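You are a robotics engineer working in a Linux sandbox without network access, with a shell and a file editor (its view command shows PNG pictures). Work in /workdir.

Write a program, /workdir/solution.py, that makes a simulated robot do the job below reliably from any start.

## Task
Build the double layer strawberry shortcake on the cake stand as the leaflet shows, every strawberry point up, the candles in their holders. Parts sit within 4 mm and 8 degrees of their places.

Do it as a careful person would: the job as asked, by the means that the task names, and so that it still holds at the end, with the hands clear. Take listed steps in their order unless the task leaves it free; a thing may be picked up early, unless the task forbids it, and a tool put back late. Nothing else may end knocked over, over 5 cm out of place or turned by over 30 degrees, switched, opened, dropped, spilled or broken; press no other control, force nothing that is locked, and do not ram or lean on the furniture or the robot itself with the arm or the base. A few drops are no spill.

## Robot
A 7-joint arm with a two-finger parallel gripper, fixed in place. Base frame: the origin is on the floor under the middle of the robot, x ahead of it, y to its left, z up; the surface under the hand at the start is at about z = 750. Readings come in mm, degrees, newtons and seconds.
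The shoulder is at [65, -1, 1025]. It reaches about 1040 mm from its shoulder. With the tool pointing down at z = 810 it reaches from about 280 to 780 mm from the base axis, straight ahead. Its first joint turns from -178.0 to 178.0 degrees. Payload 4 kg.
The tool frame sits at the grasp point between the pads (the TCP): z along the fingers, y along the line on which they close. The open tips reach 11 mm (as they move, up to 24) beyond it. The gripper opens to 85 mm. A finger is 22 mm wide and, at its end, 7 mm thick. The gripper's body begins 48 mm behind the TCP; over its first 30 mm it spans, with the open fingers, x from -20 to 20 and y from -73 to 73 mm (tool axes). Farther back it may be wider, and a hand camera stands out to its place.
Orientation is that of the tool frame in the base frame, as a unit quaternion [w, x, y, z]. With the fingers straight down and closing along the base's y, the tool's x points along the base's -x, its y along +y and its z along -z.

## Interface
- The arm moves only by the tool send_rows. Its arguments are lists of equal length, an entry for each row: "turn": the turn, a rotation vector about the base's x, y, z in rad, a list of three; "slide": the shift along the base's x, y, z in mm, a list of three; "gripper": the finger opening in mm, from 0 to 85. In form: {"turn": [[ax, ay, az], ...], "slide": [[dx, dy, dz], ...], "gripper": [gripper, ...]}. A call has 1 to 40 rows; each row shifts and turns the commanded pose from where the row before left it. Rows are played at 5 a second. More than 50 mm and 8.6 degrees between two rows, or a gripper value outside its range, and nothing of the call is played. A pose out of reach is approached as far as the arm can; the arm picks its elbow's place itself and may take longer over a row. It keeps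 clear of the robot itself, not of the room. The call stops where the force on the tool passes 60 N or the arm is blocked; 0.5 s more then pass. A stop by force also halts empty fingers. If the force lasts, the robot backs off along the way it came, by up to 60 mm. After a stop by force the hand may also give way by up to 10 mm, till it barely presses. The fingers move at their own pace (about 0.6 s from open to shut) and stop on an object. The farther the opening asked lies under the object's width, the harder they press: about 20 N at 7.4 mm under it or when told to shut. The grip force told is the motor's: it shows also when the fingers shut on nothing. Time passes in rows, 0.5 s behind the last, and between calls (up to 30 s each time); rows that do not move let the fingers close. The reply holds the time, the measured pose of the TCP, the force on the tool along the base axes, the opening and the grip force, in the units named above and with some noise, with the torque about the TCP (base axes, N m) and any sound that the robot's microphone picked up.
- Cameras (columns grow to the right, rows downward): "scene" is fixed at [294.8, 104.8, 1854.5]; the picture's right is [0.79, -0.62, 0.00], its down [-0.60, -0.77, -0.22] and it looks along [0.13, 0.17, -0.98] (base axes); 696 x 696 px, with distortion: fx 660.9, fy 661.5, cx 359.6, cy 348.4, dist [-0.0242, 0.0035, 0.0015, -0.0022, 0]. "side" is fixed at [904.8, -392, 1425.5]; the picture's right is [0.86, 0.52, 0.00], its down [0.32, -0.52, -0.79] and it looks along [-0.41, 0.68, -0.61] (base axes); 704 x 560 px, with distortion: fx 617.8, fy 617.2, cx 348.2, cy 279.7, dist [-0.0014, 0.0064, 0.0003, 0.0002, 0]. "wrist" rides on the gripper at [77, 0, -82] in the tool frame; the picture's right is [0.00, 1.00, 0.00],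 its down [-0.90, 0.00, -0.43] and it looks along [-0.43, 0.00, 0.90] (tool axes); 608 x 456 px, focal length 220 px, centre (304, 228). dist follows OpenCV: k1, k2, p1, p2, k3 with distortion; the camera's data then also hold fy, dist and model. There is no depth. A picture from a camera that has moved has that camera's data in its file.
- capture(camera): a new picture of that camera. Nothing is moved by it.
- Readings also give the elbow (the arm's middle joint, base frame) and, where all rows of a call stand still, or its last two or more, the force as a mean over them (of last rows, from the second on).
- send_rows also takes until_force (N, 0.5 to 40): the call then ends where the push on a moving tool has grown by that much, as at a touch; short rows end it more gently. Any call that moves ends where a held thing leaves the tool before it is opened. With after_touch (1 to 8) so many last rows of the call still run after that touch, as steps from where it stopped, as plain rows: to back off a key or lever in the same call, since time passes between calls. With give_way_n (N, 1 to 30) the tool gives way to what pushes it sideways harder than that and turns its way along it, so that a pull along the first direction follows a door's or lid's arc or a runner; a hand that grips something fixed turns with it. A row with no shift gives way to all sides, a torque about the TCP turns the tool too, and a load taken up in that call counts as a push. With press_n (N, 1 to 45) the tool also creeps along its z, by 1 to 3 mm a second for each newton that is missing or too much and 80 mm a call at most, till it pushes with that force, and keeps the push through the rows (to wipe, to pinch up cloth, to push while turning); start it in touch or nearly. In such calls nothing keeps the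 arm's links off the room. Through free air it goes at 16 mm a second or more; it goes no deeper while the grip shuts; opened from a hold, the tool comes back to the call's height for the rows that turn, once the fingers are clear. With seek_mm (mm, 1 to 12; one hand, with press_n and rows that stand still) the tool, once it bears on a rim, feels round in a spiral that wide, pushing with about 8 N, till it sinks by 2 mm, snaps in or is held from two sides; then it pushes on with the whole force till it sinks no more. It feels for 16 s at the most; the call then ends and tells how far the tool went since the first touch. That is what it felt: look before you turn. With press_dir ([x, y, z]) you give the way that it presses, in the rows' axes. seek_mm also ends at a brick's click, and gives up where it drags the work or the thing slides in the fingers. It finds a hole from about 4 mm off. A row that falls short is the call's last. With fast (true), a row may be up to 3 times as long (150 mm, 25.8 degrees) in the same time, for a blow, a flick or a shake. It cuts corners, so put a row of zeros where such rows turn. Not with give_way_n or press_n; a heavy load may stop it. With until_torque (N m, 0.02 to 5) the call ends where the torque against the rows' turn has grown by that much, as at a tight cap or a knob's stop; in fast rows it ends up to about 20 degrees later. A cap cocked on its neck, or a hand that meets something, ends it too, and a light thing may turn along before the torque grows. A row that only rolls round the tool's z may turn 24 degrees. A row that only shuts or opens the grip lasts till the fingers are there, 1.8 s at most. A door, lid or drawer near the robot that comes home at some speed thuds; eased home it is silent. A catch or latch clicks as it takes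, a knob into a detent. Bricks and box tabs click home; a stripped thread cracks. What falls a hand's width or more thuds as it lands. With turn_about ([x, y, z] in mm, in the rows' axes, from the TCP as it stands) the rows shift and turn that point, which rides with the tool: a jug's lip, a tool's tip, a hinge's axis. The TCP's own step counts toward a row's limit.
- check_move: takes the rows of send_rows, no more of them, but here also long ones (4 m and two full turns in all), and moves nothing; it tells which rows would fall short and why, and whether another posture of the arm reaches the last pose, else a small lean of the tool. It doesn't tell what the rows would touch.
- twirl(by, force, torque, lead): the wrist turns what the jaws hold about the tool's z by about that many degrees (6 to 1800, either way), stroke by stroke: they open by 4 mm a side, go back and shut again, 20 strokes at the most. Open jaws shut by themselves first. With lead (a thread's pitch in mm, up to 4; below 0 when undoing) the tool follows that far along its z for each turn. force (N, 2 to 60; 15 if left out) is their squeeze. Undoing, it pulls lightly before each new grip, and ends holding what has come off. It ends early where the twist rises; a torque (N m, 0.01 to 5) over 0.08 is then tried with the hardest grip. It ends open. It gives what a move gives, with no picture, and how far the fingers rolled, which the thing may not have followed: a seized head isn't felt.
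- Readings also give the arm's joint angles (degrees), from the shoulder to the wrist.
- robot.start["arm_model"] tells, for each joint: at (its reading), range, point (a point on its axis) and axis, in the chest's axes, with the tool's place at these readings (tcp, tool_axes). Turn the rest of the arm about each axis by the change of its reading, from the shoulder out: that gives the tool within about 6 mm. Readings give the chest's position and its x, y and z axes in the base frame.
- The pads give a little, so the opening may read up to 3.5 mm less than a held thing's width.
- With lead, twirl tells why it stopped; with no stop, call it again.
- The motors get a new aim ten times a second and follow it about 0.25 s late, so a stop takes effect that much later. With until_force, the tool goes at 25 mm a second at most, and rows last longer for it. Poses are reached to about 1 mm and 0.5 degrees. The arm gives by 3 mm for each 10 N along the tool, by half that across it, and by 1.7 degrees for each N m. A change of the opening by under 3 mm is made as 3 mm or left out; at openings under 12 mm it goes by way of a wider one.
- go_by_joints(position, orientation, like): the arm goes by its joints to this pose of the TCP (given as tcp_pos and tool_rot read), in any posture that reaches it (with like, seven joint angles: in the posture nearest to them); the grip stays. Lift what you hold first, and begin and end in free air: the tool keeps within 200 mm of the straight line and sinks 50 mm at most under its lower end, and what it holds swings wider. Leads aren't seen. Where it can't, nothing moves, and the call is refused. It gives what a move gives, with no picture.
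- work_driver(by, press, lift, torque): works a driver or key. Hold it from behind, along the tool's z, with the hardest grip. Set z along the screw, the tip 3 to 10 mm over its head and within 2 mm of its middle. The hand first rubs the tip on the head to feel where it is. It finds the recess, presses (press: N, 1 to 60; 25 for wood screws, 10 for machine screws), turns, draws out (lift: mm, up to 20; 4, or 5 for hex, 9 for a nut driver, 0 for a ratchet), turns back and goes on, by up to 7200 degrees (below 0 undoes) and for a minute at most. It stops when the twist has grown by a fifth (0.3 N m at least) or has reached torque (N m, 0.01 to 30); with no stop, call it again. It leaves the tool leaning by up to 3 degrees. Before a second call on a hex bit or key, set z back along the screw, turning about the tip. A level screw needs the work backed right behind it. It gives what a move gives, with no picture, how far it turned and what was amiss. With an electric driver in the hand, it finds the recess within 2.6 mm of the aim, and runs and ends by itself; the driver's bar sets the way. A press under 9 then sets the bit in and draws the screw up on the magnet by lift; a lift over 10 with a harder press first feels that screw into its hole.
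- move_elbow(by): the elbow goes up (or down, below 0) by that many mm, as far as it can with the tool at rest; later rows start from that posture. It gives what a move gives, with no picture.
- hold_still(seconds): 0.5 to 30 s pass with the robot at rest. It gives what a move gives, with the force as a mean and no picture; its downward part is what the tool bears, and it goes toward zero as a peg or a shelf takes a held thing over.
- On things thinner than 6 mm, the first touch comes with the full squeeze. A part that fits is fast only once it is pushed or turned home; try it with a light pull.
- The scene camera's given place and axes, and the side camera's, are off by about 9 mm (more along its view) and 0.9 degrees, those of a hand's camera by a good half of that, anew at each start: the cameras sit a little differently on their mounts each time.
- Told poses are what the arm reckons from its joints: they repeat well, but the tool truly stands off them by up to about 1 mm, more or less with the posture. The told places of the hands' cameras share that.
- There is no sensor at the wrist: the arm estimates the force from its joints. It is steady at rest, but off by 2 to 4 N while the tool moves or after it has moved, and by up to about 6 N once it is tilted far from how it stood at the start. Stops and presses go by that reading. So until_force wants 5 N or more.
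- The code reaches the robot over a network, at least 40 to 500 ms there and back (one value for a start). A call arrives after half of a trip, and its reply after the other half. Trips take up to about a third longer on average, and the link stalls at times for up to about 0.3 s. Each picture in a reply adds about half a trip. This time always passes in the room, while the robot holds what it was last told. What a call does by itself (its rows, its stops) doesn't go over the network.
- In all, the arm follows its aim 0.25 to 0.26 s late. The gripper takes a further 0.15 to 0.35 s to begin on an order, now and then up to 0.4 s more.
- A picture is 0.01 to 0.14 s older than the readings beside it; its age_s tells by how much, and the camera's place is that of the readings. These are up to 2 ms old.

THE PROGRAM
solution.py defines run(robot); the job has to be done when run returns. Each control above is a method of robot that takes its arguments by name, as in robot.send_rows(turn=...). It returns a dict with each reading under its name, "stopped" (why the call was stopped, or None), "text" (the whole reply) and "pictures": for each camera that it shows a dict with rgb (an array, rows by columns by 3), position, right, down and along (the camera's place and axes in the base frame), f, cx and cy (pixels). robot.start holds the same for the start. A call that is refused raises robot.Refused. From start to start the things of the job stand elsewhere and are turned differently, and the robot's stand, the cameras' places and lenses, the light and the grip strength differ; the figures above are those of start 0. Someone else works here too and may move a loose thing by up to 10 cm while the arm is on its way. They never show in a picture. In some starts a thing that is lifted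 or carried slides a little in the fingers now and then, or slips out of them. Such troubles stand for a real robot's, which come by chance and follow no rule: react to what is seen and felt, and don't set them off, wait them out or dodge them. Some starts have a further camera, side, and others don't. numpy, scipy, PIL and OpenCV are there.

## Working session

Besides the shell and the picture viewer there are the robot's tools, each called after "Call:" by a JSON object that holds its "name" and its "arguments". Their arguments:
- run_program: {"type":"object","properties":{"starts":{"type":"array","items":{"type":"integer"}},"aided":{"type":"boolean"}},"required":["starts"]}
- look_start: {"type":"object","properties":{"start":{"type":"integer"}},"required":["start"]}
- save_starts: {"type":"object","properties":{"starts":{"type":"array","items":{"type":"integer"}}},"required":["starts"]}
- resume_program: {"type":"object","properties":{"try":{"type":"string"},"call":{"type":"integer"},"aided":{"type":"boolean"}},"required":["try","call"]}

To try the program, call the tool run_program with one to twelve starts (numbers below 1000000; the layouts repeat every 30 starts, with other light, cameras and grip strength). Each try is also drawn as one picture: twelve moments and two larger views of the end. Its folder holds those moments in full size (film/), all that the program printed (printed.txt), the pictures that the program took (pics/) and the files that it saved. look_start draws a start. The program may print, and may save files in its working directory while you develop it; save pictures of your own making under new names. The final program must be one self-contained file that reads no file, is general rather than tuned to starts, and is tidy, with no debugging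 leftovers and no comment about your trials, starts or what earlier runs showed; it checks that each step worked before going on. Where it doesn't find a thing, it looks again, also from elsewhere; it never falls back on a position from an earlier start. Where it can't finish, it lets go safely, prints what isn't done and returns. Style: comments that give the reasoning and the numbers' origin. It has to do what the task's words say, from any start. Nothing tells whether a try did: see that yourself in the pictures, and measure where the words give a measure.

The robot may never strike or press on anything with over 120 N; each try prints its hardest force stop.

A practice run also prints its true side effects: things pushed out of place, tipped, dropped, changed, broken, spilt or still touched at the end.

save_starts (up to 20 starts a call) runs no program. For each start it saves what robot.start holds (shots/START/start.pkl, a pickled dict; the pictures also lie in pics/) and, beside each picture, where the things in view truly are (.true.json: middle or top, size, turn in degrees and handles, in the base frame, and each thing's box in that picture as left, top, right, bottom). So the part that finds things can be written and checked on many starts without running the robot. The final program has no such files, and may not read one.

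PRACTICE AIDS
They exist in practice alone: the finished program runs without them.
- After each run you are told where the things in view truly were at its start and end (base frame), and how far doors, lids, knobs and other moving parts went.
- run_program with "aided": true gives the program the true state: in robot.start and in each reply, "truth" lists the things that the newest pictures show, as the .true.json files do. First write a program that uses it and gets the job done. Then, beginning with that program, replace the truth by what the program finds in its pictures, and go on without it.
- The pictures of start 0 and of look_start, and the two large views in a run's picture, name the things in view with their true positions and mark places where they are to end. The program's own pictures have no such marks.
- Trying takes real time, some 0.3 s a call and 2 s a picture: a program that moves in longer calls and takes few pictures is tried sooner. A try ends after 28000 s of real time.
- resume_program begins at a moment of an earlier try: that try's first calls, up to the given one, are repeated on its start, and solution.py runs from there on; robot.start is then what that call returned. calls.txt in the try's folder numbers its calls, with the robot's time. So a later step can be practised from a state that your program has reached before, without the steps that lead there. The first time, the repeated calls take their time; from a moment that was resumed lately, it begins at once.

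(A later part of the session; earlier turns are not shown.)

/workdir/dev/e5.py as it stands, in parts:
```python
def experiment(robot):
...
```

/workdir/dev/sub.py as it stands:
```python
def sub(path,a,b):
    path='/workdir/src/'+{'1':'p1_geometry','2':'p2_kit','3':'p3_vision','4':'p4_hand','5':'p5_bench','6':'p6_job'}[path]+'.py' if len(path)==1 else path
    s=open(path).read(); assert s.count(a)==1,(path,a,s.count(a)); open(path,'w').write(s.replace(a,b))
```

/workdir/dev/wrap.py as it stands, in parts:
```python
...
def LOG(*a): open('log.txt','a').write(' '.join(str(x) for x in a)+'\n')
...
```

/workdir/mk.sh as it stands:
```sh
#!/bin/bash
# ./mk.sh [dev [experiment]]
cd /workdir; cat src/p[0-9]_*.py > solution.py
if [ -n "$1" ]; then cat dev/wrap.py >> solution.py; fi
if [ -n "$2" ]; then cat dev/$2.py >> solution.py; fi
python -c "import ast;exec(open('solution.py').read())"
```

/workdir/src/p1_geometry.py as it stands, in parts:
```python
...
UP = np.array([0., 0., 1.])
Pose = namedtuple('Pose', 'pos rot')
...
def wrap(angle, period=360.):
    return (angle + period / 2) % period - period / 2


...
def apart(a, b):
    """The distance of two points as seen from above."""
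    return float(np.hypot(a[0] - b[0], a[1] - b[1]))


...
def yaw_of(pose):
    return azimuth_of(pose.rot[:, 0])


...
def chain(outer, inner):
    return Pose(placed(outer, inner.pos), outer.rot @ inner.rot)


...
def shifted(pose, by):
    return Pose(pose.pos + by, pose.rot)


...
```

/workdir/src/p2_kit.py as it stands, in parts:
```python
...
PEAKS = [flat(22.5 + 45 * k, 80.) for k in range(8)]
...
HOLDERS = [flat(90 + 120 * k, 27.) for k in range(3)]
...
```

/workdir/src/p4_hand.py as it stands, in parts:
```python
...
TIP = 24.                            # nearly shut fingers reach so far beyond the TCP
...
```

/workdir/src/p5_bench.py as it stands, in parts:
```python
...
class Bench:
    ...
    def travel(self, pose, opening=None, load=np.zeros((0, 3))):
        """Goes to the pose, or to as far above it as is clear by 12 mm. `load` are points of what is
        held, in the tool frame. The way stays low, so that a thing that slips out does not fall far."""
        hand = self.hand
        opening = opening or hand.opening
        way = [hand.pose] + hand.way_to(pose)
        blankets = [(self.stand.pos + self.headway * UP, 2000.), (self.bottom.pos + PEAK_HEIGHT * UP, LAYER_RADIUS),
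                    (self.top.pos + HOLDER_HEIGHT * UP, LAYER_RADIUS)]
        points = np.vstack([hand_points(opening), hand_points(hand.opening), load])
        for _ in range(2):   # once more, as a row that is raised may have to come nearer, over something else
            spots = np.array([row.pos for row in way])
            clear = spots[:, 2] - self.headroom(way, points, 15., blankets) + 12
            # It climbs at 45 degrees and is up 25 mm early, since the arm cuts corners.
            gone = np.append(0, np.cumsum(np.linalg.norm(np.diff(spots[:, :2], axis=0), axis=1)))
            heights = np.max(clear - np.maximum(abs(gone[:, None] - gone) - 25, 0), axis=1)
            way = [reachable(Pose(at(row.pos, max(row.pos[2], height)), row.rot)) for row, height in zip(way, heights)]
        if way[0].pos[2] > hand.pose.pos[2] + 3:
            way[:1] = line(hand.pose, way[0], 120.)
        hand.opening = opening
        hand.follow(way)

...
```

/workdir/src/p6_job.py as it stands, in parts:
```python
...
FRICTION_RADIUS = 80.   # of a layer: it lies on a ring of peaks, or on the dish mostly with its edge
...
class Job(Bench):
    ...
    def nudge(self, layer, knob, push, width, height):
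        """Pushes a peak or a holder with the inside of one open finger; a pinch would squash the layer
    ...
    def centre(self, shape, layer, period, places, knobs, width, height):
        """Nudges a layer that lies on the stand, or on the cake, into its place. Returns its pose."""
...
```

```bash
cd /workdir && sed -n 1,330p src/p6_job.py
```

```text
# ---------------------------------------------------------------------------------------------
# The job
# ---------------------------------------------------------------------------------------------

BERRY_GRIP = 31.     # the TCP above a berry's base: the tips end under its widest part, and just above a ring
CANDLE_GRIP = 56.    # the TCP above a candle's foot
FRICTION_RADIUS = 80.   # of a layer: it lies on a ring of peaks, or on the dish mostly with its edge
HANG = 48.           # so steeply the top layer hangs when its weight is right under the pinched holder


def rolled(layer, azimuth, radius, angle):
    """A layer that is tipped up toward `azimuth`, about a line `radius` behind the middle of its underside."""
    return turned(layer, spin(flat(azimuth - 90), angle), layer.pos - flat(azimuth, radius) - LAYER_THICKNESS * UP)


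def misfit(layer, goal, places):
    """How far the worst of the berries' places is off because the layer is. It counts toward their 4 mm."""
    return max(apart(placed(layer, place), placed(goal, place)) for place in places)


def plan_nudges(layer, goal, knobs):
    """One or two pushes, as (knob, shift of the layer's middle), that bring the layer to the goal.
    A flat thing that is pushed slowly moves along the force, and turns by lever times shift over
    the square of its friction radius."""
    wanted = np.append((goal.pos - layer.pos)[:2], FRICTION_RADIUS * np.radians(wrap(yaw_of(goal) - yaw_of(layer))))
    plans = []
    for chosen in itertools.chain(itertools.combinations(knobs, 1), itertools.combinations(knobs, 2)):
        effect = np.hstack([[[1, 0], [0, 1], np.cross(UP, layer.rot @ knob)[:2] / FRICTION_RADIUS] for knob in chosen])
        pushes = np.linalg.lstsq(effect, wanted, rcond=None)[0]
        # What is left over, plus the errors that the pushes bring in: 0.5 mm each and a tenth of their length.
        error = np.linalg.norm(effect @ pushes - wanted) + .5 * len(chosen) + .1 * np.linalg.norm(pushes)
        plans.append((error, [(knob, at(push, 0)) for knob, push in zip(chosen, pushes.reshape(-1, 2))]))
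    return min(plans, key=lambda plan: plan[0])[1]


def righting_lean(in_hand):
    """The lean of the tool at which a held thing is upright."""
    return np.degrees(np.arctan2(in_hand.rot[0, 2], -in_hand.rot[2, 2]))


def holding(in_hand, foot, rot):
    """The tool pose with these axes that puts a held thing's foot at `foot`."""
    return Pose(foot - rot @ in_hand.pos, rot)


class Job(Bench):

    # ----- the layers -----

    def goal_of(self, layer, z, period):
        """The leaflet shows the cake square to the row in which the kit is laid out. A layer looks the
        same after each `period`, so it is turned as little as can be."""
        return standing(at(self.stand.pos, z), yaw_of(layer) + wrap(self.heading - yaw_of(layer), period))

    def nudge(self, layer, knob, push, width, height):
        """Pushes a peak or a holder with the inside of one open finger; a pinch would squash the layer
        out of true. The tips are `height` above the layer. Returns where the layer should then lie."""
        hand = self.hand
        spot, along = placed(layer, knob), push / np.linalg.norm(push)
        astride = Pose(spot + (TIP + height) * UP, pointing(facing(azimuth_of(push) + 90, spot)))
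        self.travel(shifted(astride, 30 * UP), width + 12)
        hand.move(astride, 60.)
        turn = np.degrees(np.cross(spot - layer.pos, push)[2] / FRICTION_RADIUS ** 2)
        layer = standing(layer.pos + push, yaw_of(layer) + turn)
        # Finger, arm and cream give by 2.4 mm together before the layer starts to slide.
        touch = shifted(astride, ((hand.width - width) / 2 + 2.4) * along)
        hand.follow(line(astride, touch, 15.) + line(touch, shifted(touch, placed(layer, knob) - spot), 8.))
        hand.move(shifted(hand.pose, -3 * along), 30.)
        hand.rise(25)
        return layer

    def centre(self, shape, layer, period, places, knobs, width, height):
        """Nudges a layer that lies on the stand, or on the cake, into its place. Returns its pose."""
        for slack in (1.2, 1.2, 1.4, 1.6, 1.8, 2., 2.4, 2.8, 3.2, 3.6):
            goal = self.goal_of(layer, layer.pos[2], period)
            if misfit(layer, goal, places) < slack:
                return layer
            for knob, push in plan_nudges(layer, goal, knobs):
                layer = self.nudge(layer, knob, push, width, height)
            layer = self.find_layer(shape, layer, period, [layer.pos[2]])
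        raise Trouble('a layer could not be centred')

    def draw_bottom(self, goal):
        """The layer is too wide for the fingers and too soft to be held out by its edge. So one cream
        peak is pinched and raised just over the stand's rim, and the layer is drawn along by it."""
        hand, start = self.hand, self.bottom
        turn = wrap(yaw_of(goal) - yaw_of(start))
        lead = azimuth_of(goal.pos - start.pos)
        azimuth = min((yaw_of(start) + azimuth_of(peak) for peak in PEAKS), key=lambda a: abs(wrap(a + turn / 2 - lead)))
        peak = start.pos + flat(azimuth, 80)
        grasp = Pose(peak + (TIP + 2.3) * UP, pointing(facing(azimuth, peak)))
        self.travel(shifted(grasp, 50 * UP), 40.)
        seen, share = fit([self.look()], BOTTOM, start, (0, 1, 5), (4, 2))
        if share < .25 or apart(seen.pos, start.pos) > 3:
            return
        hand.move(grasp, 60.)
        # The peak gives slowly. Steps of 3 mm end at 6 to 9 N, which holds it and leaves no mark.
        for opening in (25, 22, 19):
            hand.grip(opening, 8)
        hand.confirm = hand.holds
        in_hand = chain(inverse(grasp), start)
        end = chain(goal, inverse(in_hand))
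        raised = max(grasp.pos[2], end.pos[2]) + 8
        with contextlib.suppress(Dropped):
            hand.move(Pose(at(grasp.pos, raised), grasp.rot), 20.)
            # Drawn faster than about 25 mm/s, the layer takes the loose tin along.
            hand.move(Pose(at(end.pos, raised), end.rot), 22.)
            hand.move(shifted(end, UP), 20.)
        left = chain(hand.pose, in_hand)
        self.bottom = standing(at(left.pos, goal.pos[2]), yaw_of(left))
        hand.release(40)
        hand.rise(45)

    def place_bottom(self):
        levels = [self.board + height + LAYER_THICKNESS for height in (DISH_HEIGHT, TIN_HEIGHT)]
        for _ in range(4):
            self.draw_bottom(self.goal_of(self.bottom, levels[0], 45))
            self.bottom = self.find_layer(BOTTOM, self.bottom, 45, levels[apart(self.bottom.pos, self.stand.pos) > 25:])
            if apart(self.bottom.pos, self.stand.pos) < 25:
                self.bottom = self.centre(BOTTOM, self.bottom, 45, GAPS, PEAKS, 26.5, 8.)
                return
        raise Trouble('the bottom layer could not be drawn onto the stand')

    def pinch_holder(self, azimuth, firmer):
        """The holders are all that the top layer can be taken by. A pinch of 5.5 to 7.5 N carries its
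        4.7 N and leaves no dent; the openings that give it were measured with grippers of 18 to 33 N."""
        hand = self.hand
        own = azimuth - yaw_of(self.top)
        # Leaning by 11 degrees keeps the far layer in reach; the lower corners of the tips stay 2 mm above it.
        rot = pointing(own, 11)
        grasp = Pose(flat(own, 28.5) + 4.1 * UP - TIP * rot[:, 2], rot)
        self.travel(shifted(chain(self.top, grasp), 25 * UP), 26.)
        seen, share = fit([self.look()], TOP, self.top, (0, 1, 5), (4, 2))
        if share < .3 or apart(seen.pos, self.top.pos) > 3:
            return None
        self.top = seen
        hand.move(chain(seen, grasp), 50.)
        hand.settle(chain(seen, grasp))
        for less in (0, .3, .6, .9):
            hand.grip(np.interp(self.strength, (20, 28), (10.4, 11.8)) - firmer - less, 1)
            hand.wait(1.)   # the sponge takes that long to settle
            if hand.mean_squeeze(2) > 5.2:
                hand.confirm = hand.holds
                return grasp
            hand.release(26)
            hand.wait(1.5)
        raise Trouble('the top layer could not be gripped')

    def carry_top(self, goal, firmer):
        """One holder cannot hold the layer level. So it is rolled up over the edge of its tin till it
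        hangs, carried that way, and rolled down again from the two farthest peaks."""
        hand = self.hand
        azimuth = facing(yaw_of(self.top) + azimuth_of(HOLDERS[0]), self.top.pos, 120)
        grasp = self.pinch_holder(azimuth, firmer)
        if grasp is None:
            return
        start = self.top
        edge = TIN_RADIUS + (start.pos - self.tins[1]) @ flat(azimuth) if start.pos[2] > self.tins[1][2] + 20 else LAYER_RADIUS
        with contextlib.suppress(Dropped):
            # It rises off the edge in the last third of the roll, when it nearly hangs.
            hand.follow([chain(shifted(rolled(start, azimuth, edge, HANG * s), (min(1, 4 * s) + 10 * max(0, 3 * s - 2) ** 2) * UP), grasp)
                         for s in ease(30)])
            azimuth += wrap(yaw_of(goal) - yaw_of(start))
            over = chain(rolled(goal, azimuth, 83., HANG), grasp)
            hand.move(Pose(at(hand.pose.pos, over.pos[2] + 35), hand.pose.rot), 60.)
            hand.move(shifted(over, 35 * UP), 70.)
            hand.move(shifted(over, 5 * UP), 30.)
            hand.follow([chain(shifted(rolled(goal, azimuth, 83., HANG * (1 - s)), (5 - 4.5 * s) * UP), grasp) for s in ease(30)])
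        left = chain(hand.pose, inverse(grasp))
        self.top = standing(at(left.pos, goal.pos[2] if apart(left.pos, goal.pos) < 70 else start.pos[2]), yaw_of(left))
        hand.release(26)
        hand.wait(1.5)
        hand.move(backed(hand.pose, 30), 60.)

    def place_top(self):
        on_cake = self.bottom.pos[2] + PEAK_HEIGHT + LAYER_THICKNESS
        levels = [on_cake, self.tins[1][2] + LAYER_THICKNESS, self.board + LAYER_THICKNESS]
        self.top = self.find_layer(TOP, self.top, 120, levels)
        for attempt in range(4):
            self.carry_top(self.goal_of(self.top, on_cake, 120), .2 * attempt)
            self.top = self.find_layer(TOP, self.top, 120, levels)
            if self.top.pos[2] == on_cake:
                self.fixed['berry'] = []   # the lower ones are out of view now
                self.top = self.centre(TOP, self.top, 120, RINGS, HOLDERS, 15.4, 6.)
                return
        raise Trouble('the top layer could not be carried onto the cake')

    # ----- taking up berries and candles -----

    def clearest(self, poses, opening, approach):
        """The first of the tool poses at which the hand is clear of everything, there and `approach` mm
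        back along the fingers; else the nearest to that. None if even that is far from clear."""
        poses = [pose for pose in poses if in_reach(pose) and in_reach(backed(pose, approach))]
        rooms = []
        for pose in poses:
            rooms.append(self.headroom([pose, backed(pose, approach)], hand_points(opening), 1.5).min())
            if rooms[-1] > .5:
                return pose
        return poses[np.argmax(rooms)] if rooms and max(rooms) > -3 else None

    def shows_held(self, shape, in_hand):
        expected = chain(self.hand.pose, in_hand)
        seen, share = fit([self.look()], shape, expected, (0, 1, 2), (10, 5, 2))
        return share > .45 and np.linalg.norm(seen.pos - expected.pos) < 9

    def take_berry(self, berry, grasp):
        """Returns the berry's pose in the tool frame. The fingers stop about 0.6 mm short of their order,
        so its very width gives about 1 N, ten times its weight. Told 1 mm less at once, they now and
        then jerk and dent it; so the order falls in small steps, each from a wider opening."""
        hand = self.hand
        width = np.ptp(placed(berry, BERRY[0].cloud) @ grasp.rot[:, 1])
        hand.move(grasp, 90.)
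        hand.settle(grasp)
        for less in (.1, .3, .5, .8, 1.1, 1.5, 1.9, 2.3, 2.8):
            hand.grip(width - less, 1)
            if hand.mean_squeeze(2) > .55:
                in_hand = chain(inverse(hand.pose), berry)
                hand.confirm = lambda: self.shows_held(BERRY, in_hand)
                return in_hand
            hand.grip(width + 6, 1)
        hand.move(backed(grasp, 60))
        raise Dropped('there was no berry between the fingers')

    def take_candle(self, candle, grasp):
        """Returns the candle's pose in the tool frame. Wax takes the full grip."""
        hand = self.hand
        hand.move(grasp, 70.)
        hand.settle(grasp)
        hand.grip(0, 5)
        if not hand.holds():
            hand.release(26)
            hand.move(backed(grasp, 60))
            raise Dropped('there was no candle between the fingers')
        hand.confirm = hand.holds
        return chain(inverse(hand.pose), candle)

    def put_on_tin(self, shape, in_hand):
        """Sets the held thing down on the free tin: upright if it is a berry and leaning the hand can
        right it, else lying so that it can be taken the right way round. The tin's height leaves
        room for a hand that leans by 80 degrees, and a berry rights itself from 20."""
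        hand, tin = self.hand, self.tins[0]
        lean = righting_lean(in_hand)
        if shape is BERRY and -45 < lean < 150:   # a hand that leans backward is only in reach if it is turned aside
            rot = pointing(azimuth_of(tin) + 110 * (lean < 0), np.clip(lean, -25, 80))
        else:
            rot = pointing(azimuth_of(tin) + 90)
        load = placed(in_hand, shape[0].cloud)
        pose = Pose(tin + 150 * UP - rot @ load.mean(axis=0), rot)
        pose = shifted(pose, (1 - self.headroom([pose], np.vstack([hand_points(hand.width), load]), 0.)[0]) * UP)
        self.travel(shifted(pose, 25 * UP), load=load)
        hand.move(pose, 30.)
        hand.release(hand.width + 12)
        hand.move(backed(pose, 45), 60.)
        self.look_down(tin)

    # ----- the berries -----

    def berry_grasp(self, berry, azimuth, leans):
        """The fingers take the berry 14 mm above its base, by the azimuth nearest to the given one that has room."""
        rots = [pointing(azimuth + turn + back, lean) for turn in sorted(range(-90, 90, 15), key=abs) for back in (0, 180) for lean in leans]
        return self.clearest([Pose(placed(berry, 14 * UP) - (BERRY_GRIP - 14) * rot[:, 2], rot) for rot in rots], 40., 25.)

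    def recover_berry(self):
        """Finds a berry that fell or was moved and makes it the next to be taken, standing it up if need be."""
        for _ in range(6):
            berry = self.find_stray(BERRIES)
            if berry is None:
                return
            if tilt_of(berry) < 12:
                foot = placed(berry, 13 * UP) - 13 * UP
                if self.berry_grasp(standing(foot), azimuth_of(foot), (0,)) is not None:
                    self.loose['berry'].insert(0, foot)
                    return
            # With the camera on the side of the point, leaning the hand outward turns the point up.
            grasp = self.berry_grasp(berry, azimuth_of(berry.rot[:, 2]), (-20, 0, 25) if tilt_of(berry) > 60 else (0, 25, -20))
            if grasp is None:
                raise Trouble('a fallen berry lies where the fingers have no room')
            try:
                self.travel(backed(grasp, 50), 40.)
                self.hand.move(backed(grasp, 30))
                in_hand = self.take_berry(berry, grasp)
                self.hand.move(backed(grasp, 25), 60.)
                self.put_on_tin(BERRY, in_hand)
            except Dropped:
                self.look_down(self.hand.pose.pos, 120.)

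    def pick_berry(self, twist):
        """Takes the next standing berry. Returns its pose in the tool frame."""
        loose = self.loose['berry']
        if not loose:
            self.recover_berry()
        if not loose:
            raise Trouble('no loose berry was found')
        berry = standing(loose.pop(0))
        grasp = self.berry_grasp(berry, azimuth_of(berry.pos) + twist, (0,))
        if grasp is None:
            raise Dropped('the berry cannot be taken from above')
        self.travel(shifted(grasp, 60 * UP), 40.)
        seen, share = fit([self.look()], BERRY, berry, (0, 1))
        if share < .55 or apart(seen.pos, berry.pos) > 4:
            raise Dropped('the berry is no longer where it was')
        in_hand = self.take_berry(seen, shifted(grasp, seen.pos - berry.pos))
        self.hand.rise(25)
        return in_hand

    def place_berry(self, layer, shape, place):
        """Returns where the berry then stands, and how far that is from its place."""
        hand = self.hand
        goal = placed(layer, place)
        # Between peaks and next to holders, the fingers have room on the line through the cake's middle.
        rot = pointing(facing(azimuth_of(goal - layer.pos) + 90, goal))
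        in_hand = self.pick_berry(twist_of(Pose(goal, rot)))
        self.travel(holding(in_hand, goal + 40 * UP, rot), load=placed(in_hand, BERRY[0].cloud))
        # Berry and layer are measured in one picture, so that the arm's and the camera's errors cancel.
        view, expected = self.look(), chain(hand.pose, in_hand)
        berry, share = fit([view], BERRY, expected, (0, 1), (10, 5, 2))
        if apart(berry.pos, expected.pos) > 1.3:   # it slid, and its size in the picture has to tell how far down
            berry, share = fit([view], BERRY, berry, (0, 1, 2), (4, 2, 2))
        if share < .45 or np.linalg.norm(berry.pos - expected.pos) > 12:
            hand.confirm = None
            raise Dropped('the berry is not in the fingers')
        goal = placed(fit([view], shape, layer, (0, 1, 5), (3, 2))[0], place)
        down = shifted(hand.pose, goal - berry.pos)
        hand.move(shifted(down, 9 * UP), 50.)
        hand.settle(shifted(down, 9 * UP))
        hand.move(shifted(down, .5 * UP), 30.)
        hand.release(37)
        hand.rise(45)
        view = self.look()
        berry, share = fit([view], BERRY, standing(goal), (0, 1))
```

```bash
cd /workdir && sed -n 330,540p src/p6_job.py
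```

```text
        berry, share = fit([view], BERRY, standing(goal), (0, 1))
        if share < .55:
            raise Dropped('the berry does not stand in its place')
        return berry.pos, apart(berry.pos, placed(fit([view], shape, layer, (0, 1, 5), (3, 2))[0], place))

    def fill(self, layer, shape, place):
        """A berry that stands too far off is taken up and set down again. It has 1.8 mm of play in a
        ring; with the layer's own error that keeps it well within 4 mm. The slack grows with each try."""
        slack = 1.8
        for _ in range(10):
            try:
                foot, error = self.place_berry(layer, shape, place)
            except Dropped:
                self.recover_berry()
                continue
            if error < slack:
                self.fixed['berry'].append(foot)
                return
            self.loose['berry'].insert(0, foot)
            slack = min(slack + .4, 3.)
        raise Trouble('a berry could not be placed')

    def check_berries(self, layer, shape, places):
        """Looks at all places at once. Returns the layer's pose and those that hold no standing berry."""
        view = self.look_down(layer.pos, 230., 8.)
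        layer, _ = fit([view], shape, layer, (0, 1, 5), (4, 2))
        self.fixed['berry'], empty = [], []
        for place in places:
            berry, share = fit([view], BERRY, standing(placed(layer, place)), (0, 1), (4, 2))
            if share > .55 and apart(berry.pos, placed(layer, place)) < 3:
                self.fixed['berry'].append(berry.pos)
            else:
                empty.append(place)
        return layer, empty

    def lay_berries(self, layer, shape, places):
        empty = places
        for _ in range(4):
            for place in empty:
                self.fill(layer, shape, place)
            layer, empty = self.check_berries(layer, shape, places)
            if not empty:
                return
            for _ in empty:
                self.recover_berry()
        raise Trouble('not all berries stayed in their places')

    def lay_lower_berries(self):
        self.lay_berries(self.bottom, BOTTOM, GAPS)

    def lay_upper_berries(self):
        self.lay_berries(self.top, TOP, RINGS)

    # ----- the candles -----

    def pick_lying_candle(self, candle):
        """Takes it across, as deep as there is room, with the camera on the side of the wick where the
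        last joint allows. Returns its pose in the tool frame."""
        azimuth = azimuth_of(candle.rot[:, 2])
        rots = [pointing(azimuth + back, lean) for back in (0, 180) for lean in (0, -20, 20)]
        grasp = self.clearest([Pose(placed(candle, station * UP) - (TIP - depth) * rot[:, 2], rot) for rot in rots
                               for station in (52, 58, 46, 40) for depth in (8, 5, 3)], 18., 25.)
        if grasp is None:
            raise Trouble('a fallen candle lies where the fingers have no room')
        self.travel(backed(grasp, 50), 18.)
        self.hand.move(backed(grasp, 30))
        in_hand = self.take_candle(candle, grasp)
        self.hand.move(backed(grasp, 25), 60.)
        return in_hand

    def pick_candle(self, lost):
        """Takes the next candle; one that was lost goes first. Returns its pose in the tool frame."""
        loose = self.loose['candle']
        for _ in range(4 * (lost or not loose)):
            candle = self.find_stray(CANDLES)
            if candle is None:
                break
            if min(tilt_of(candle), 180 - tilt_of(candle)) < 15:   # it is back in a socket, or in a holder
                middle = placed(candle, 34 * UP)
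                on_cake = apart(middle, self.top.pos) < LAYER_RADIUS
                loose.insert(0, at(middle, self.top.pos[2] + HOLDER_HEIGHT - SOCKET_DEPTH if on_cake else self.board + CANDLE_FOOT))
                break
            in_hand = self.pick_lying_candle(candle)
            if -25 < righting_lean(in_hand) < 115:
                return in_hand
            self.put_on_tin(CANDLE, in_hand)
        if not loose:
            raise Trouble('no loose candle was found')
        candle = standing(loose.pop(0))
        # Turned as it will be over the cake, the hand errs alike at both ends of the way.
        rots = [pointing(azimuth_of(self.top.pos) + turn) for turn in (0, 30, -30, 60, -60)]
        grasp = self.clearest([Pose(candle.pos + CANDLE_GRIP * UP, rot) for rot in rots], 22., 25.)
        if grasp is None:
            raise Trouble('a candle stands where the fingers have no room')
        self.travel(shifted(grasp, 55 * UP), 22.)
        seen, share = fit([self.look()], CANDLE_TOP, candle, (0, 1), (10, 4, 2))
        if share < .55:
            raise Dropped('the candle is no longer where it was')
        in_hand = self.take_candle(seen, shifted(grasp, seen.pos - candle.pos))
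        self.hand.rise(30, 50.)
        return in_hand

    def feel_candle(self, in_hand):
        """A picture cannot tell a candle that slid down from one that swung. Touching the tin with its
        foot gives the height, and then the picture gives the rest. Returns its pose in the tool frame."""
        hand, tin = self.hand, self.tins[0]
        rot = pointing(azimuth_of(tin), righting_lean(in_hand))
        self.travel(holding(in_hand, tin + 15 * UP, rot), load=placed(in_hand, CANDLE[0].cloud))
        if hand.move(holding(in_hand, tin - 12 * UP, rot), 8., until_force=6):
            raise Trouble('the held candle did not touch the tin')
        candle = chain(hand.pose, in_hand)
        in_hand = chain(inverse(hand.pose), Pose(at(candle.pos, tin[2]), candle.rot))
        hand.rise(20)
        view = self.look()
        candle, _ = fit([view], CANDLE_END, chain(hand.pose, in_hand), (0, 1), (14, 6, 2))
        candle, _ = fit([view], CANDLE, candle, (0, 1, 3, 4), (14, 6, 2))
        return chain(inverse(hand.pose), candle)

    def insert_candle(self, in_hand, holder):
        hand = self.hand
        for _ in range(4):
            seat = placed(self.top, holder + (HOLDER_HEIGHT - SOCKET_DEPTH) * UP)
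            rots = [pointing(azimuth_of(self.top.pos) + turn, righting_lean(in_hand)) for turn in (0, 25, -25, 50, -50)]
            home = self.clearest([holding(in_hand, seat, rot) for rot in rots], 18., 0.)
            if home is None:
                raise Trouble('there is no room for the hand at a holder')
            self.travel(shifted(home, 28 * UP), load=placed(in_hand, CANDLE[0].cloud))
            view, expected = self.look(), chain(hand.pose, in_hand)
            candle, share = fit([view], CANDLE_END, expected, (0, 1), (12, 5, 2))
            if share > .45 and apart(candle.pos, expected.pos) < 1.5:
                top, share = fit([view], TOP, self.top, (0, 1, 5), (3, 2))
                home = shifted(hand.pose, placed(top, holder + (HOLDER_HEIGHT - SOCKET_DEPTH) * UP) - candle.pos)
                hand.move(shifted(home, (SOCKET_DEPTH + 3) * UP), 50.)
                hand.settle(shifted(home, (SOCKET_DEPTH + 3) * UP))
                hand.move(home, 12., until_force=7)
                if hand.pose.pos[2] < home.pos[2] + 2:
                    hand.release(18)
                    hand.move(backed(hand.pose, 55), 80.)
                    return seat
                hand.rise(20)
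            in_hand = self.feel_candle(in_hand)
        raise Trouble('a candle would not go into its holder')

    def seated(self, view, foot):
        candle, share = fit([view], CANDLE_TOP, standing(foot), (0, 1), (4, 2))
        return share > .5 and apart(candle.pos, foot) < 2.5

    def place_candle(self, holder):
        for attempt in range(6):
            try:
                foot = self.insert_candle(self.pick_candle(lost=attempt > 0), holder)
            except Dropped:
                continue
            if self.seated(self.look(), foot):
                self.fixed['candle'].append(foot)
                return
        raise Trouble('a candle could not be placed')

    def place_candles(self):
        # The farthest holder first: then the hand and its camera have the others to themselves.
        for holder in sorted(HOLDERS, key=lambda holder: -apart(placed(self.top, holder), np.zeros(2))):
            self.place_candle(holder)

    def check_cake(self):
        """Whatever the last steps may have knocked is put right."""
        self.top, empty = self.check_berries(self.top, TOP, RINGS)
        if empty:
            for _ in empty:
                self.recover_berry()
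            for place in empty:
                self.fill(self.top, TOP, place)
        view = self.look_down(self.top.pos + 70 * self.behind, 230., 0.)
        if not all(self.seated(view, foot) for foot in self.fixed['candle']):
            raise Trouble('a candle does not stand in its holder')

    # ----- all of it -----

    def let_go(self):
        """Sets down what is still held where it is, and takes the hand away."""
        hand = self.hand
        hand.confirm = None
        if hand.holds():
            hand.move(Pose(at(hand.pose.pos, self.board + TIP), hand.pose.rot), 15., until_force=5)
            hand.release(min(hand.width + 12, 85))
        hand.move(Pose(at(hand.pose.pos, max(hand.pose.pos[2], self.board + 280)), hand.pose.rot))


def run(robot):
    job = Job(robot)
    steps = [('finding the parts', job.survey), ('the bottom layer', job.place_bottom),
             ('the eight lower berries', job.lay_lower_berries), ('the top layer', job.place_top),
             ('the six upper berries', job.lay_upper_berries), ('the candles', job.place_candles),
             ('the last check', job.check_cake)]
    for k, (_, step) in enumerate(steps):
        try:
            step()
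        except (Trouble, robot.Refused) as trouble:
            print(f'Stopped, as {trouble}. Not done:', ', '.join(name for name, _ in steps[k:]))
            break
    else:
        print('The cake is built.')
    try:
        job.let_go()
    except (Trouble, robot.Refused) as trouble:
        print(f'The hand could not be taken away, as {trouble}.')
```

```bash
cd /workdir && cat dev/wrap.py dev/e5.py dev/score.py; ls dev
```

```text
# ---- development wrapper ----
import pickle, sys, traceback
np.set_printoptions(precision=1,suppress=True,linewidth=200)
def LOG(*a): open('log.txt','a').write(' '.join(str(x) for x in a)+'\n')
def caller():
    f=sys._getframe(2)
    while f and (f.f_code.co_name in ('look','look_down','follow','move','travel','rise','settle','grip','release','wait','mean_squeeze','w','<listcomp>','swing','lookouts','<lambda>','<genexpr>','wrapped') ): f=f.f_back
    return f.f_code.co_name
class Proxy:
    def __init__(s,robot): s.r=robot; s.start=robot.start; s.Refused=robot.Refused; s.n=0; s.state=robot.start; s.truth=robot.start.get('truth',[]); s.calls=0
    def capture(s,camera):
        r=s.r.capture(camera=camera); s.n+=1; s.calls+=1; pic=dict(r['pictures'][camera]); pic['rgb']=None; tag=caller(); s.truth=r.get('truth',[])
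        pickle.dump(dict(pic=pic,truth=s.truth,mount=JOB.mount,board=JOB.board,state={k:v for k,v in s.state.items() if k not in('pictures','truth','arm_model')},png=cv2.imencode('.png',r['pictures'][camera]['rgb'])[1]),open(f'{s.n:03d}_{tag}.pkl','wb'))
        LOG(f"#{s.n} c{s.calls} t{s.state['time']:.0f} {tag}",s.state['tcp_pos'],f"w{s.state['width']}/{s.state['grip_force']}",'F',s.state['force'])
        return r
    def __getattr__(s,n):
        def call(**k):
            s.calls+=1; r=getattr(s.r,n)(**k)
            if 'tcp_pos' in r: s.state=r
            if r.get('stopped'): LOG('  STOP',caller(),r['stopped'][:60],r['tcp_pos'],r['width'],r['grip_force'])
            elif n=='hold_still' or n=='send_rows' and not np.any(k['slide']): LOG('  grip',caller(),round(k.get('gripper',[-1])[0],1),f"-> {r['width']}/{r['grip_force']}",'Fz',r['force'][2])
            return r
        return call
_fit=fit; DEPTH=[0]
def fit(views,shape,pose,free,*a,**k):
    p,s=_fit(views,shape,pose,free,*a,**k); who=sys._getframe(1).f_code.co_name
    name={id(v):n for n,v in globals().items() if n in('STAND','BOTTOM','TOP','BERRY','CANDLE','CANDLE_END','CANDLE_TOP')}.get(id(shape),'TOP' if len(shape)>9 else 'BOTTOM')
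    if who not in ('calibrate','fit_layer') and not who.startswith('<'):
        key={'STAND':'stand','BOTTOM':'bottom','TOP':'top','BERRY':'straw'}.get(name,'?'); c=p.pos+p.rot[:,2]*{'STAND':15,'BOTTOM':-3.5,'TOP':-12,'BERRY':15}.get(name,0)
        T=[t for t in PROXY.truth if key in t['name']]; o=''
        if T:
            t=min(T,key=lambda t:np.linalg.norm(c-t['centre'])); o=f"| vs truth {c-t['centre']} tilt {t['tilt']}"+(f" yaw {t['yaw']}" if key in('top','bottom') else '')
        LOG(f'    fit {who} {name}',p.pos,'moved',p.pos-pose.pos,f'yaw {yaw_of(p):.1f} tilt {tilt_of(p):.1f} share {s:.2f}',o)
    return p,s
_init=Job.__init__
def init(self,robot):
    global JOB; JOB=self; _init(self,robot)
Job.__init__=init
def traced(name):
    f=getattr(Job,name)
    def wrapped(self,*a,**k):
        if name in SAVE: pickle.dump({k:(tuple(v) if isinstance(v,Pose) else v) for k,v in vars(self).items() if k not in('robot','hand')}|{'opening':self.hand.opening},open(f'state_{PROXY.calls:03d}_{name}.pk','wb'))
        LOG('>',name,f"c{PROXY.calls} t{PROXY.state['time']:.0f}",*((a[0].rot@a[1],a[2]) if name=='nudge' else ()))
        try: r=f(self,*a,**k)
        except Trouble as e: LOG('  RAISE',name,repr(e)); raise
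        if name in('nudge','inspect','feel_candle') and r is not None: LOG('  =',name,r.pos,f'yaw {yaw_of(r):.1f} axis',r.rot[:,2]*100,[(t['centre'],t['yaw'],t['tilt']) for t in PROXY.truth if np.linalg.norm(t['centre']-r.pos)<25])
        if name=='place_berry': LOG('  = error',round(r[1],2))
        if name=='survey': LOG('  mount',self.mount,'board',round(self.board,1),'strength',self.strength,len(self.loose['berry']),np.array(self.loose['candle']).tolist())
        return r
    setattr(Job,name,wrapped)
SAVE=('place_bottom','place_top','place_candle','fill')
for n in SAVE+('survey','place_berry','recover_berry','nudge','inspect','put_on_tin','feel_candle','pick_lying_candle','insert_candle','check_berries','pinch_holder','check_cake'):
    if hasattr(Job,n): traced(n)
def restore(job,path):
    d=pickle.load(open(path,'rb')); job.hand.opening=d.pop('opening')
    for k,v in d.items(): setattr(job,k,Pose(*v) if isinstance(v,tuple) else v)
_run=run
def run(robot):
    global PROXY; PROXY=Proxy(robot)
    try: (globals().get('experiment') or _run)(PROXY)
    except Exception: LOG(traceback.format_exc()); raise
def experiment(robot):
    job=Job(robot); hand=job.hand; job.survey()
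    d=Pose(at(job.stand.pos,job.board+DISH_HEIGHT+TIP),pointing(azimuth_of(job.stand.pos)))
    job.travel(shifted(d,50*UP),0.); hand.move(shifted(d,4*UP)); hand.move(shifted(d,-5*UP),3.,until_force=5); LOG('TOUCH2',hand.pose.pos[2]-TIP-DISH_HEIGHT,hand.readings['force']); hand.wait(1); LOG('TOUCH2',hand.pose.pos[2]-TIP-DISH_HEIGHT,hand.readings['force']); hand.rise(50)
    for rep,(centre,low) in enumerate(((28.5,4.1),(24,3.3),(28.5,4.1),(24,3.3))):
        job.top=job.find_layer(TOP,job.top,120,[job.tins[1][2]+LAYER_THICKNESS])
        azimuth=facing(yaw_of(job.top)+90,job.top.pos,120); own=azimuth-yaw_of(job.top); rot=pointing(own,11)
        grasp=Pose(flat(own,centre)+low*UP-TIP*rot[:,2],rot)
        job.travel(shifted(chain(job.top,grasp),25*UP),26.)
        job.top,_=_fit([job.look()],TOP,job.top,(0,1,5),(4,2)); start=job.top
        hand.move(chain(start,grasp),50.); hand.settle(chain(start,grasp))
        for less in (0,.3,.6,.9,1.2):
            hand.grip(np.interp(job.strength,(20,28),(10.9,11.8))-less,1); hand.wait(1.)
            if hand.mean_squeeze(2)>5.2: break
            hand.release(26); hand.wait(1.5)
        holder=flat(own,27)+7*UP; cur=[inverse(grasp)]; t0=hand.readings['time']
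        def see(tag):
            p,s=_fit([job.look()],TOP,chain(hand.pose,cur[0]),range(6),(8,4,2,2)); cur[0]=chain(inverse(hand.pose),p)
            rel=chain(grasp,cur[0]); LOG('HANG',rep,centre,tag,f"t{hand.readings['time']-t0:.1f} w{hand.width}/{hand.squeeze}",'slide',(placed(rel,holder)-holder)@spin(UP,own),'turn',Rotation.from_matrix(rel.rot).as_rotvec(degrees=True)@spin(UP,own),f'share {s:.2f}')
        see('pinched')
        edge=TIN_RADIUS+(start.pos-job.tins[1])@flat(azimuth)
        path=[chain(shifted(rolled(start,azimuth,edge,HANG*s),(min(1,4*s)+10*max(0,3*s-2)**2)*UP),grasp) for s in ease(30)]
        hand.confirm=hand.holds
        try:
            hand.follow(path); see('rolled')
            for k in range(7):
                hand.move(shifted(path[-1],np.array([0,0,15.])+flat(azimuth+90,20*(k%2))),70.); see('moved')
            hand.move(path[-1],40.); hand.follow(path[::-1]); see('down')
        except Dropped: LOG('HANG dropped',hand.readings['time']-t0)
        hand.release(26); hand.wait(1.5); hand.move(backed(hand.pose,30),60.)
import pickle,glob,sys,numpy as np,re
def flat(a,r): return r*np.array([np.cos(np.radians(a)),np.sin(np.radians(a))])
def state(fs):
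    "latest truth of each place"
    out={}
    for f in fs:
        T=pickle.load(open(f,'rb')).get('truth') or []
        st=[t for t in T if 'stand' in t['name']]
        if st: out['stand']=st[0]
        if 'stand' not in out: continue
        c=np.array(out['stand']['centre'][:2]); h=out['stand']['yaw']
        for t in T:
            p=np.array(t['centre'][:2]); z=t['centre'][2]
            if 'sponge' in t['name']: out[t['name'][:3]]=(p-c,t['yaw']-h,t['tilt'],z)
            if 'straw' in t['name']:
                for key,z0,n,r in (('L',840,8,76),('U',911,6,72)):
                    d=[p-c-flat(h+360/n*k,r) for k in range(n)]; k=int(np.argmin(np.linalg.norm(d,axis=1)))
                    if abs(z-z0)<5 and np.linalg.norm(d[k])<20: out[key+str(k)]=(d[k],t['tilt'],z)
    return out
for r in sys.argv[1:]:
    fs=sorted(glob.glob(r+'/[0-9]*.pkl')); cut=[k for k,f in enumerate(fs) if 'pinch_holder' in f]
    a=state(fs[:cut[0]+1]) if cut else {}; b=state(fs); log=open(r+'/log.txt').read()
    f=lambda s,k,n:' '.join((f'{np.linalg.norm(s[k+str(j)][0]):.1f}'+(f'/{s[k+str(j)][1]}' if s[k+str(j)][1] else '')) if k+str(j) in s else '-' for j in range(n))
    print(r[5:],'bot',b['bot'][:2],'top',b['top'][:3],'str',re.findall(r'strength (\S+)',log),'nudges',log.count('> nudge'),'raise',log.count('RAISE'),'stop',log.count('STOP'))
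    print('    before',f(a,'L',8),'| after',f(b,'L',8),'| upper',f(b,'U',6))
ba0.py
cal1.py
cal2.py
cal3.py
cal4.py
col.py
common.py
crop.py
dent.py
dent2.py
dent3.py
dent4.py
dim1.py
dim2.py
dim3.py
dim4.py
ds.py
e1.py
e2.py
e3.py
e4.py
e5.py
f1.py
fw.py
g1.py
g2.py
g3.py
geo.py
he0.npy
leaf.py
leafplane.npy
lib0.py
lib1.py
m1.py
m2.py
m3.py
m4.py
mont.py
mount.pkl
mount2.pkl
mount_lin.pkl
mount_lin2.pkl
mount_log.pkl
mount_nrm.pkl
nud.py
reach.py
rect.py
s1.py
s2.py
s3.py
s4.py
s5.py
score.py
shapes0.py
sub.py
t1.py
t10.py
t11.py
t12.py
t13.py
t14.py
t15.py
t16.py
t2.py
t20.py
t21.py
t22.py
t23.py
t24.py
t25.py
t27.py
t28.py
t29.py
t3.py
t30.py
t31.py
t32.py
t33.py
t34.py
t35.py
t36.py
t4.py
t5.py
t6.py
t7.py
t8.py
t9.py
tin.py
tin2.py
v1.py
wrap.py
```

```bash
cd /workdir && python - <<'E'
exec(open('dev/sub.py').read())
sub('5','opening = opening or hand.opening','opening = hand.opening if opening is None else opening')
sub('6','''FRICTION_RADIUS = 80.   # of a layer: it lies on a ring of peaks, or on the dish mostly with its edge
''','')
sub('6','''def rolled(layer''','''# What a layer is nudged by: its knobs, their width, and how high above the layer the tips meet them.
# The friction radius follows from how far pushes of known length turned it.
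Knobs = namedtuple('Knobs', 'spots width height friction_radius')
BY_PEAKS = Knobs(PEAKS, 26.5, 8., 82.)
BY_HOLDERS = Knobs(HOLDERS, 15.4, 6., 59.)


def rolled(layer''')
sub('6','''    wanted = np.append((goal.pos - layer.pos)[:2], FRICTION_RADIUS * np.radians(wrap(yaw_of(goal) - yaw_of(layer))))
    plans = []
    for chosen in itertools.chain(itertools.combinations(knobs, 1), itertools.combinations(knobs, 2)):
        effect = np.hstack([[[1, 0], [0, 1], np.cross(UP, layer.rot @ knob)[:2] / FRICTION_RADIUS] for knob in chosen])''',
'''    radius = knobs.friction_radius
    wanted = np.append((goal.pos - layer.pos)[:2], radius * np.radians(wrap(yaw_of(goal) - yaw_of(layer))))
    plans = []
    for chosen in itertools.chain(itertools.combinations(knobs.spots, 1), itertools.combinations(knobs.spots, 2)):
        effect = np.hstack([[[1, 0], [0, 1], np.cross(UP, layer.rot @ knob)[:2] / radius] for knob in chosen])''')
sub('6','def nudge(self, layer, knob, push, width, height):','def nudge(self, layer, knob, push, knobs):')
sub('6','out of true. The tips are `height` above the layer. Returns where the layer should then lie."""','out of true. Returns where the layer should then lie."""')
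sub('6','Pose(spot + (TIP + height) * UP,','Pose(spot + (TIP + knobs.height) * UP,')
sub('6','self.travel(shifted(astride, 30 * UP), width + 12)','self.travel(shifted(astride, 30 * UP), knobs.width + 12)')
sub('6','push)[2] / FRICTION_RADIUS ** 2)','push)[2] / knobs.friction_radius ** 2)')
sub('6','((hand.width - width) / 2 + 2.4)','((hand.width - knobs.width) / 2 + 2.4)')
sub('6','def centre(self, shape, layer, period, places, knobs, width, height):','def centre(self, shape, layer, period, places, knobs):')
sub('6','self.nudge(layer, knob, push, width, height)','self.nudge(layer, knob, push, knobs)')
sub('6','GAPS, PEAKS, 26.5, 8.)','GAPS, BY_PEAKS)')
sub('6','RINGS, HOLDERS, 15.4, 6.)','RINGS, BY_HOLDERS)')
sub('6','if share < .25 or apart(seen.pos, start.pos) > 3:','if share < .15 or apart(seen.pos, start.pos) > 3:')
sub('6','if share < .3 or apart(seen.pos, self.top.pos) > 3:','if share < .2 or apart(seen.pos, self.top.pos) > 3:')
sub('6','(20, 28), (10.4, 11.8))','(20, 28), (10.9, 11.8))')
s=open('dev/e5.py').read()
s=s.replace("def experiment(robot):\n","def experiment(robot):\n    try: exp2(robot)\n    except Exception: LOG(traceback.format_exc())\ndef exp2(robot):\n")
open('dev/e5.py','w').write(s)
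E
./mk.sh dev e5; grep -n "share" runs/054_start11/log.txt | head -20
```

```text
11:    fit find_layer TOP [767.4 180.9 828. ] moved [ 0. -0.  0.] yaw -35.0 tilt 0.0 share 0.72 | vs truth [ 0.4 -0.1 -0. ] tilt 0 yaw -35.0
13:    fit find_stand STAND [549.3 366.  762. ] moved [-2.6 -1.9  0. ] yaw 0.0 tilt 0.0 share 0.79 | vs truth [ 2.3  1.  -0. ] tilt 0
15:    fit find_layer BOTTOM [364.9 584.6 828. ] moved [ 0.4 -0.1  0. ] yaw 10.0 tilt 0.0 share 0.49 | vs truth [ 1.9  0.6 -0.5] tilt 0 yaw -35.0
16:    fit find_candles CANDLE_TOP [558.9 683.  771. ] moved [1.9 3.8 0. ] yaw 0.0 tilt 0.0 share 0.43 
17:    fit find_candles CANDLE_TOP [517.6 685.1 771. ] moved [-0.1 -4.7  0. ] yaw 0.0 tilt 0.0 share 0.56 
18:    fit find_candles CANDLE_TOP [452.8 198.4 771. ] moved [0.7 2.2 0. ] yaw 0.0 tilt 0.0 share 0.89 
19:    fit find_candles CANDLE_TOP [418.3 234.3 771. ] moved [1.3 0.8 0. ] yaw 0.0 tilt 0.0 share 0.87 
20:    fit find_candles CANDLE_TOP [382.4 269.7 771. ] moved [0.8 0.1 0. ] yaw 0.0 tilt 0.0 share 0.93 
25:    fit draw_bottom BOTTOM [364.7 585.3 828. ] moved [-0.1  0.7  0. ] yaw 9.8 tilt 0.0 share 0.23 | vs truth [ 1.7  1.3 -0.5] tilt 0 yaw -35.0
27:    fit find_layer BOTTOM [364.8 585.1 828. ] moved [0.2 0.1 0. ] yaw 10.0 tilt 0.0 share 0.52 | vs truth [ 1.8  1.1 -0.5] tilt 0 yaw -35.0
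29:    fit draw_bottom BOTTOM [364.9 585.1 828. ] moved [ 0.2 -0.   0. ] yaw 9.8 tilt 0.0 share 0.24 | vs truth [ 1.9  1.1 -0.5] tilt 0 yaw -35.0
31:    fit find_layer BOTTOM [364.9 585.  828. ] moved [ 0.2 -0.   0. ] yaw 10.0 tilt 0.0 share 0.52 | vs truth [ 1.9  1.  -0.5] tilt 0 yaw -35.0
33:    fit draw_bottom BOTTOM [365.  585.1 828. ] moved [0.1 0.  0. ] yaw 9.7 tilt 0.0 share 0.22 | vs truth [ 2.   1.1 -0.5] tilt 0 yaw -35.0
35:    fit find_layer BOTTOM [364.6 584.9 828. ] moved [ 0.2 -0.   0. ] yaw 10.0 tilt 0.0 share 0.54 | vs truth [ 1.6  0.9 -0.5] tilt 0 yaw -35.0
37:    fit draw_bottom BOTTOM [364.9 585.  828. ] moved [0.3 0.1 0. ] yaw 9.7 tilt 0.0 share 0.23 | vs truth [ 1.9  1.  -0.5] tilt 0 yaw -35.0
39:    fit find_layer BOTTOM [364.6 584.9 828. ] moved [0.2 0.  0. ] yaw 10.0 tilt 0.0 share 0.54 | vs truth [ 1.6  0.9 -0.5] tilt 0 yaw -35.0
```

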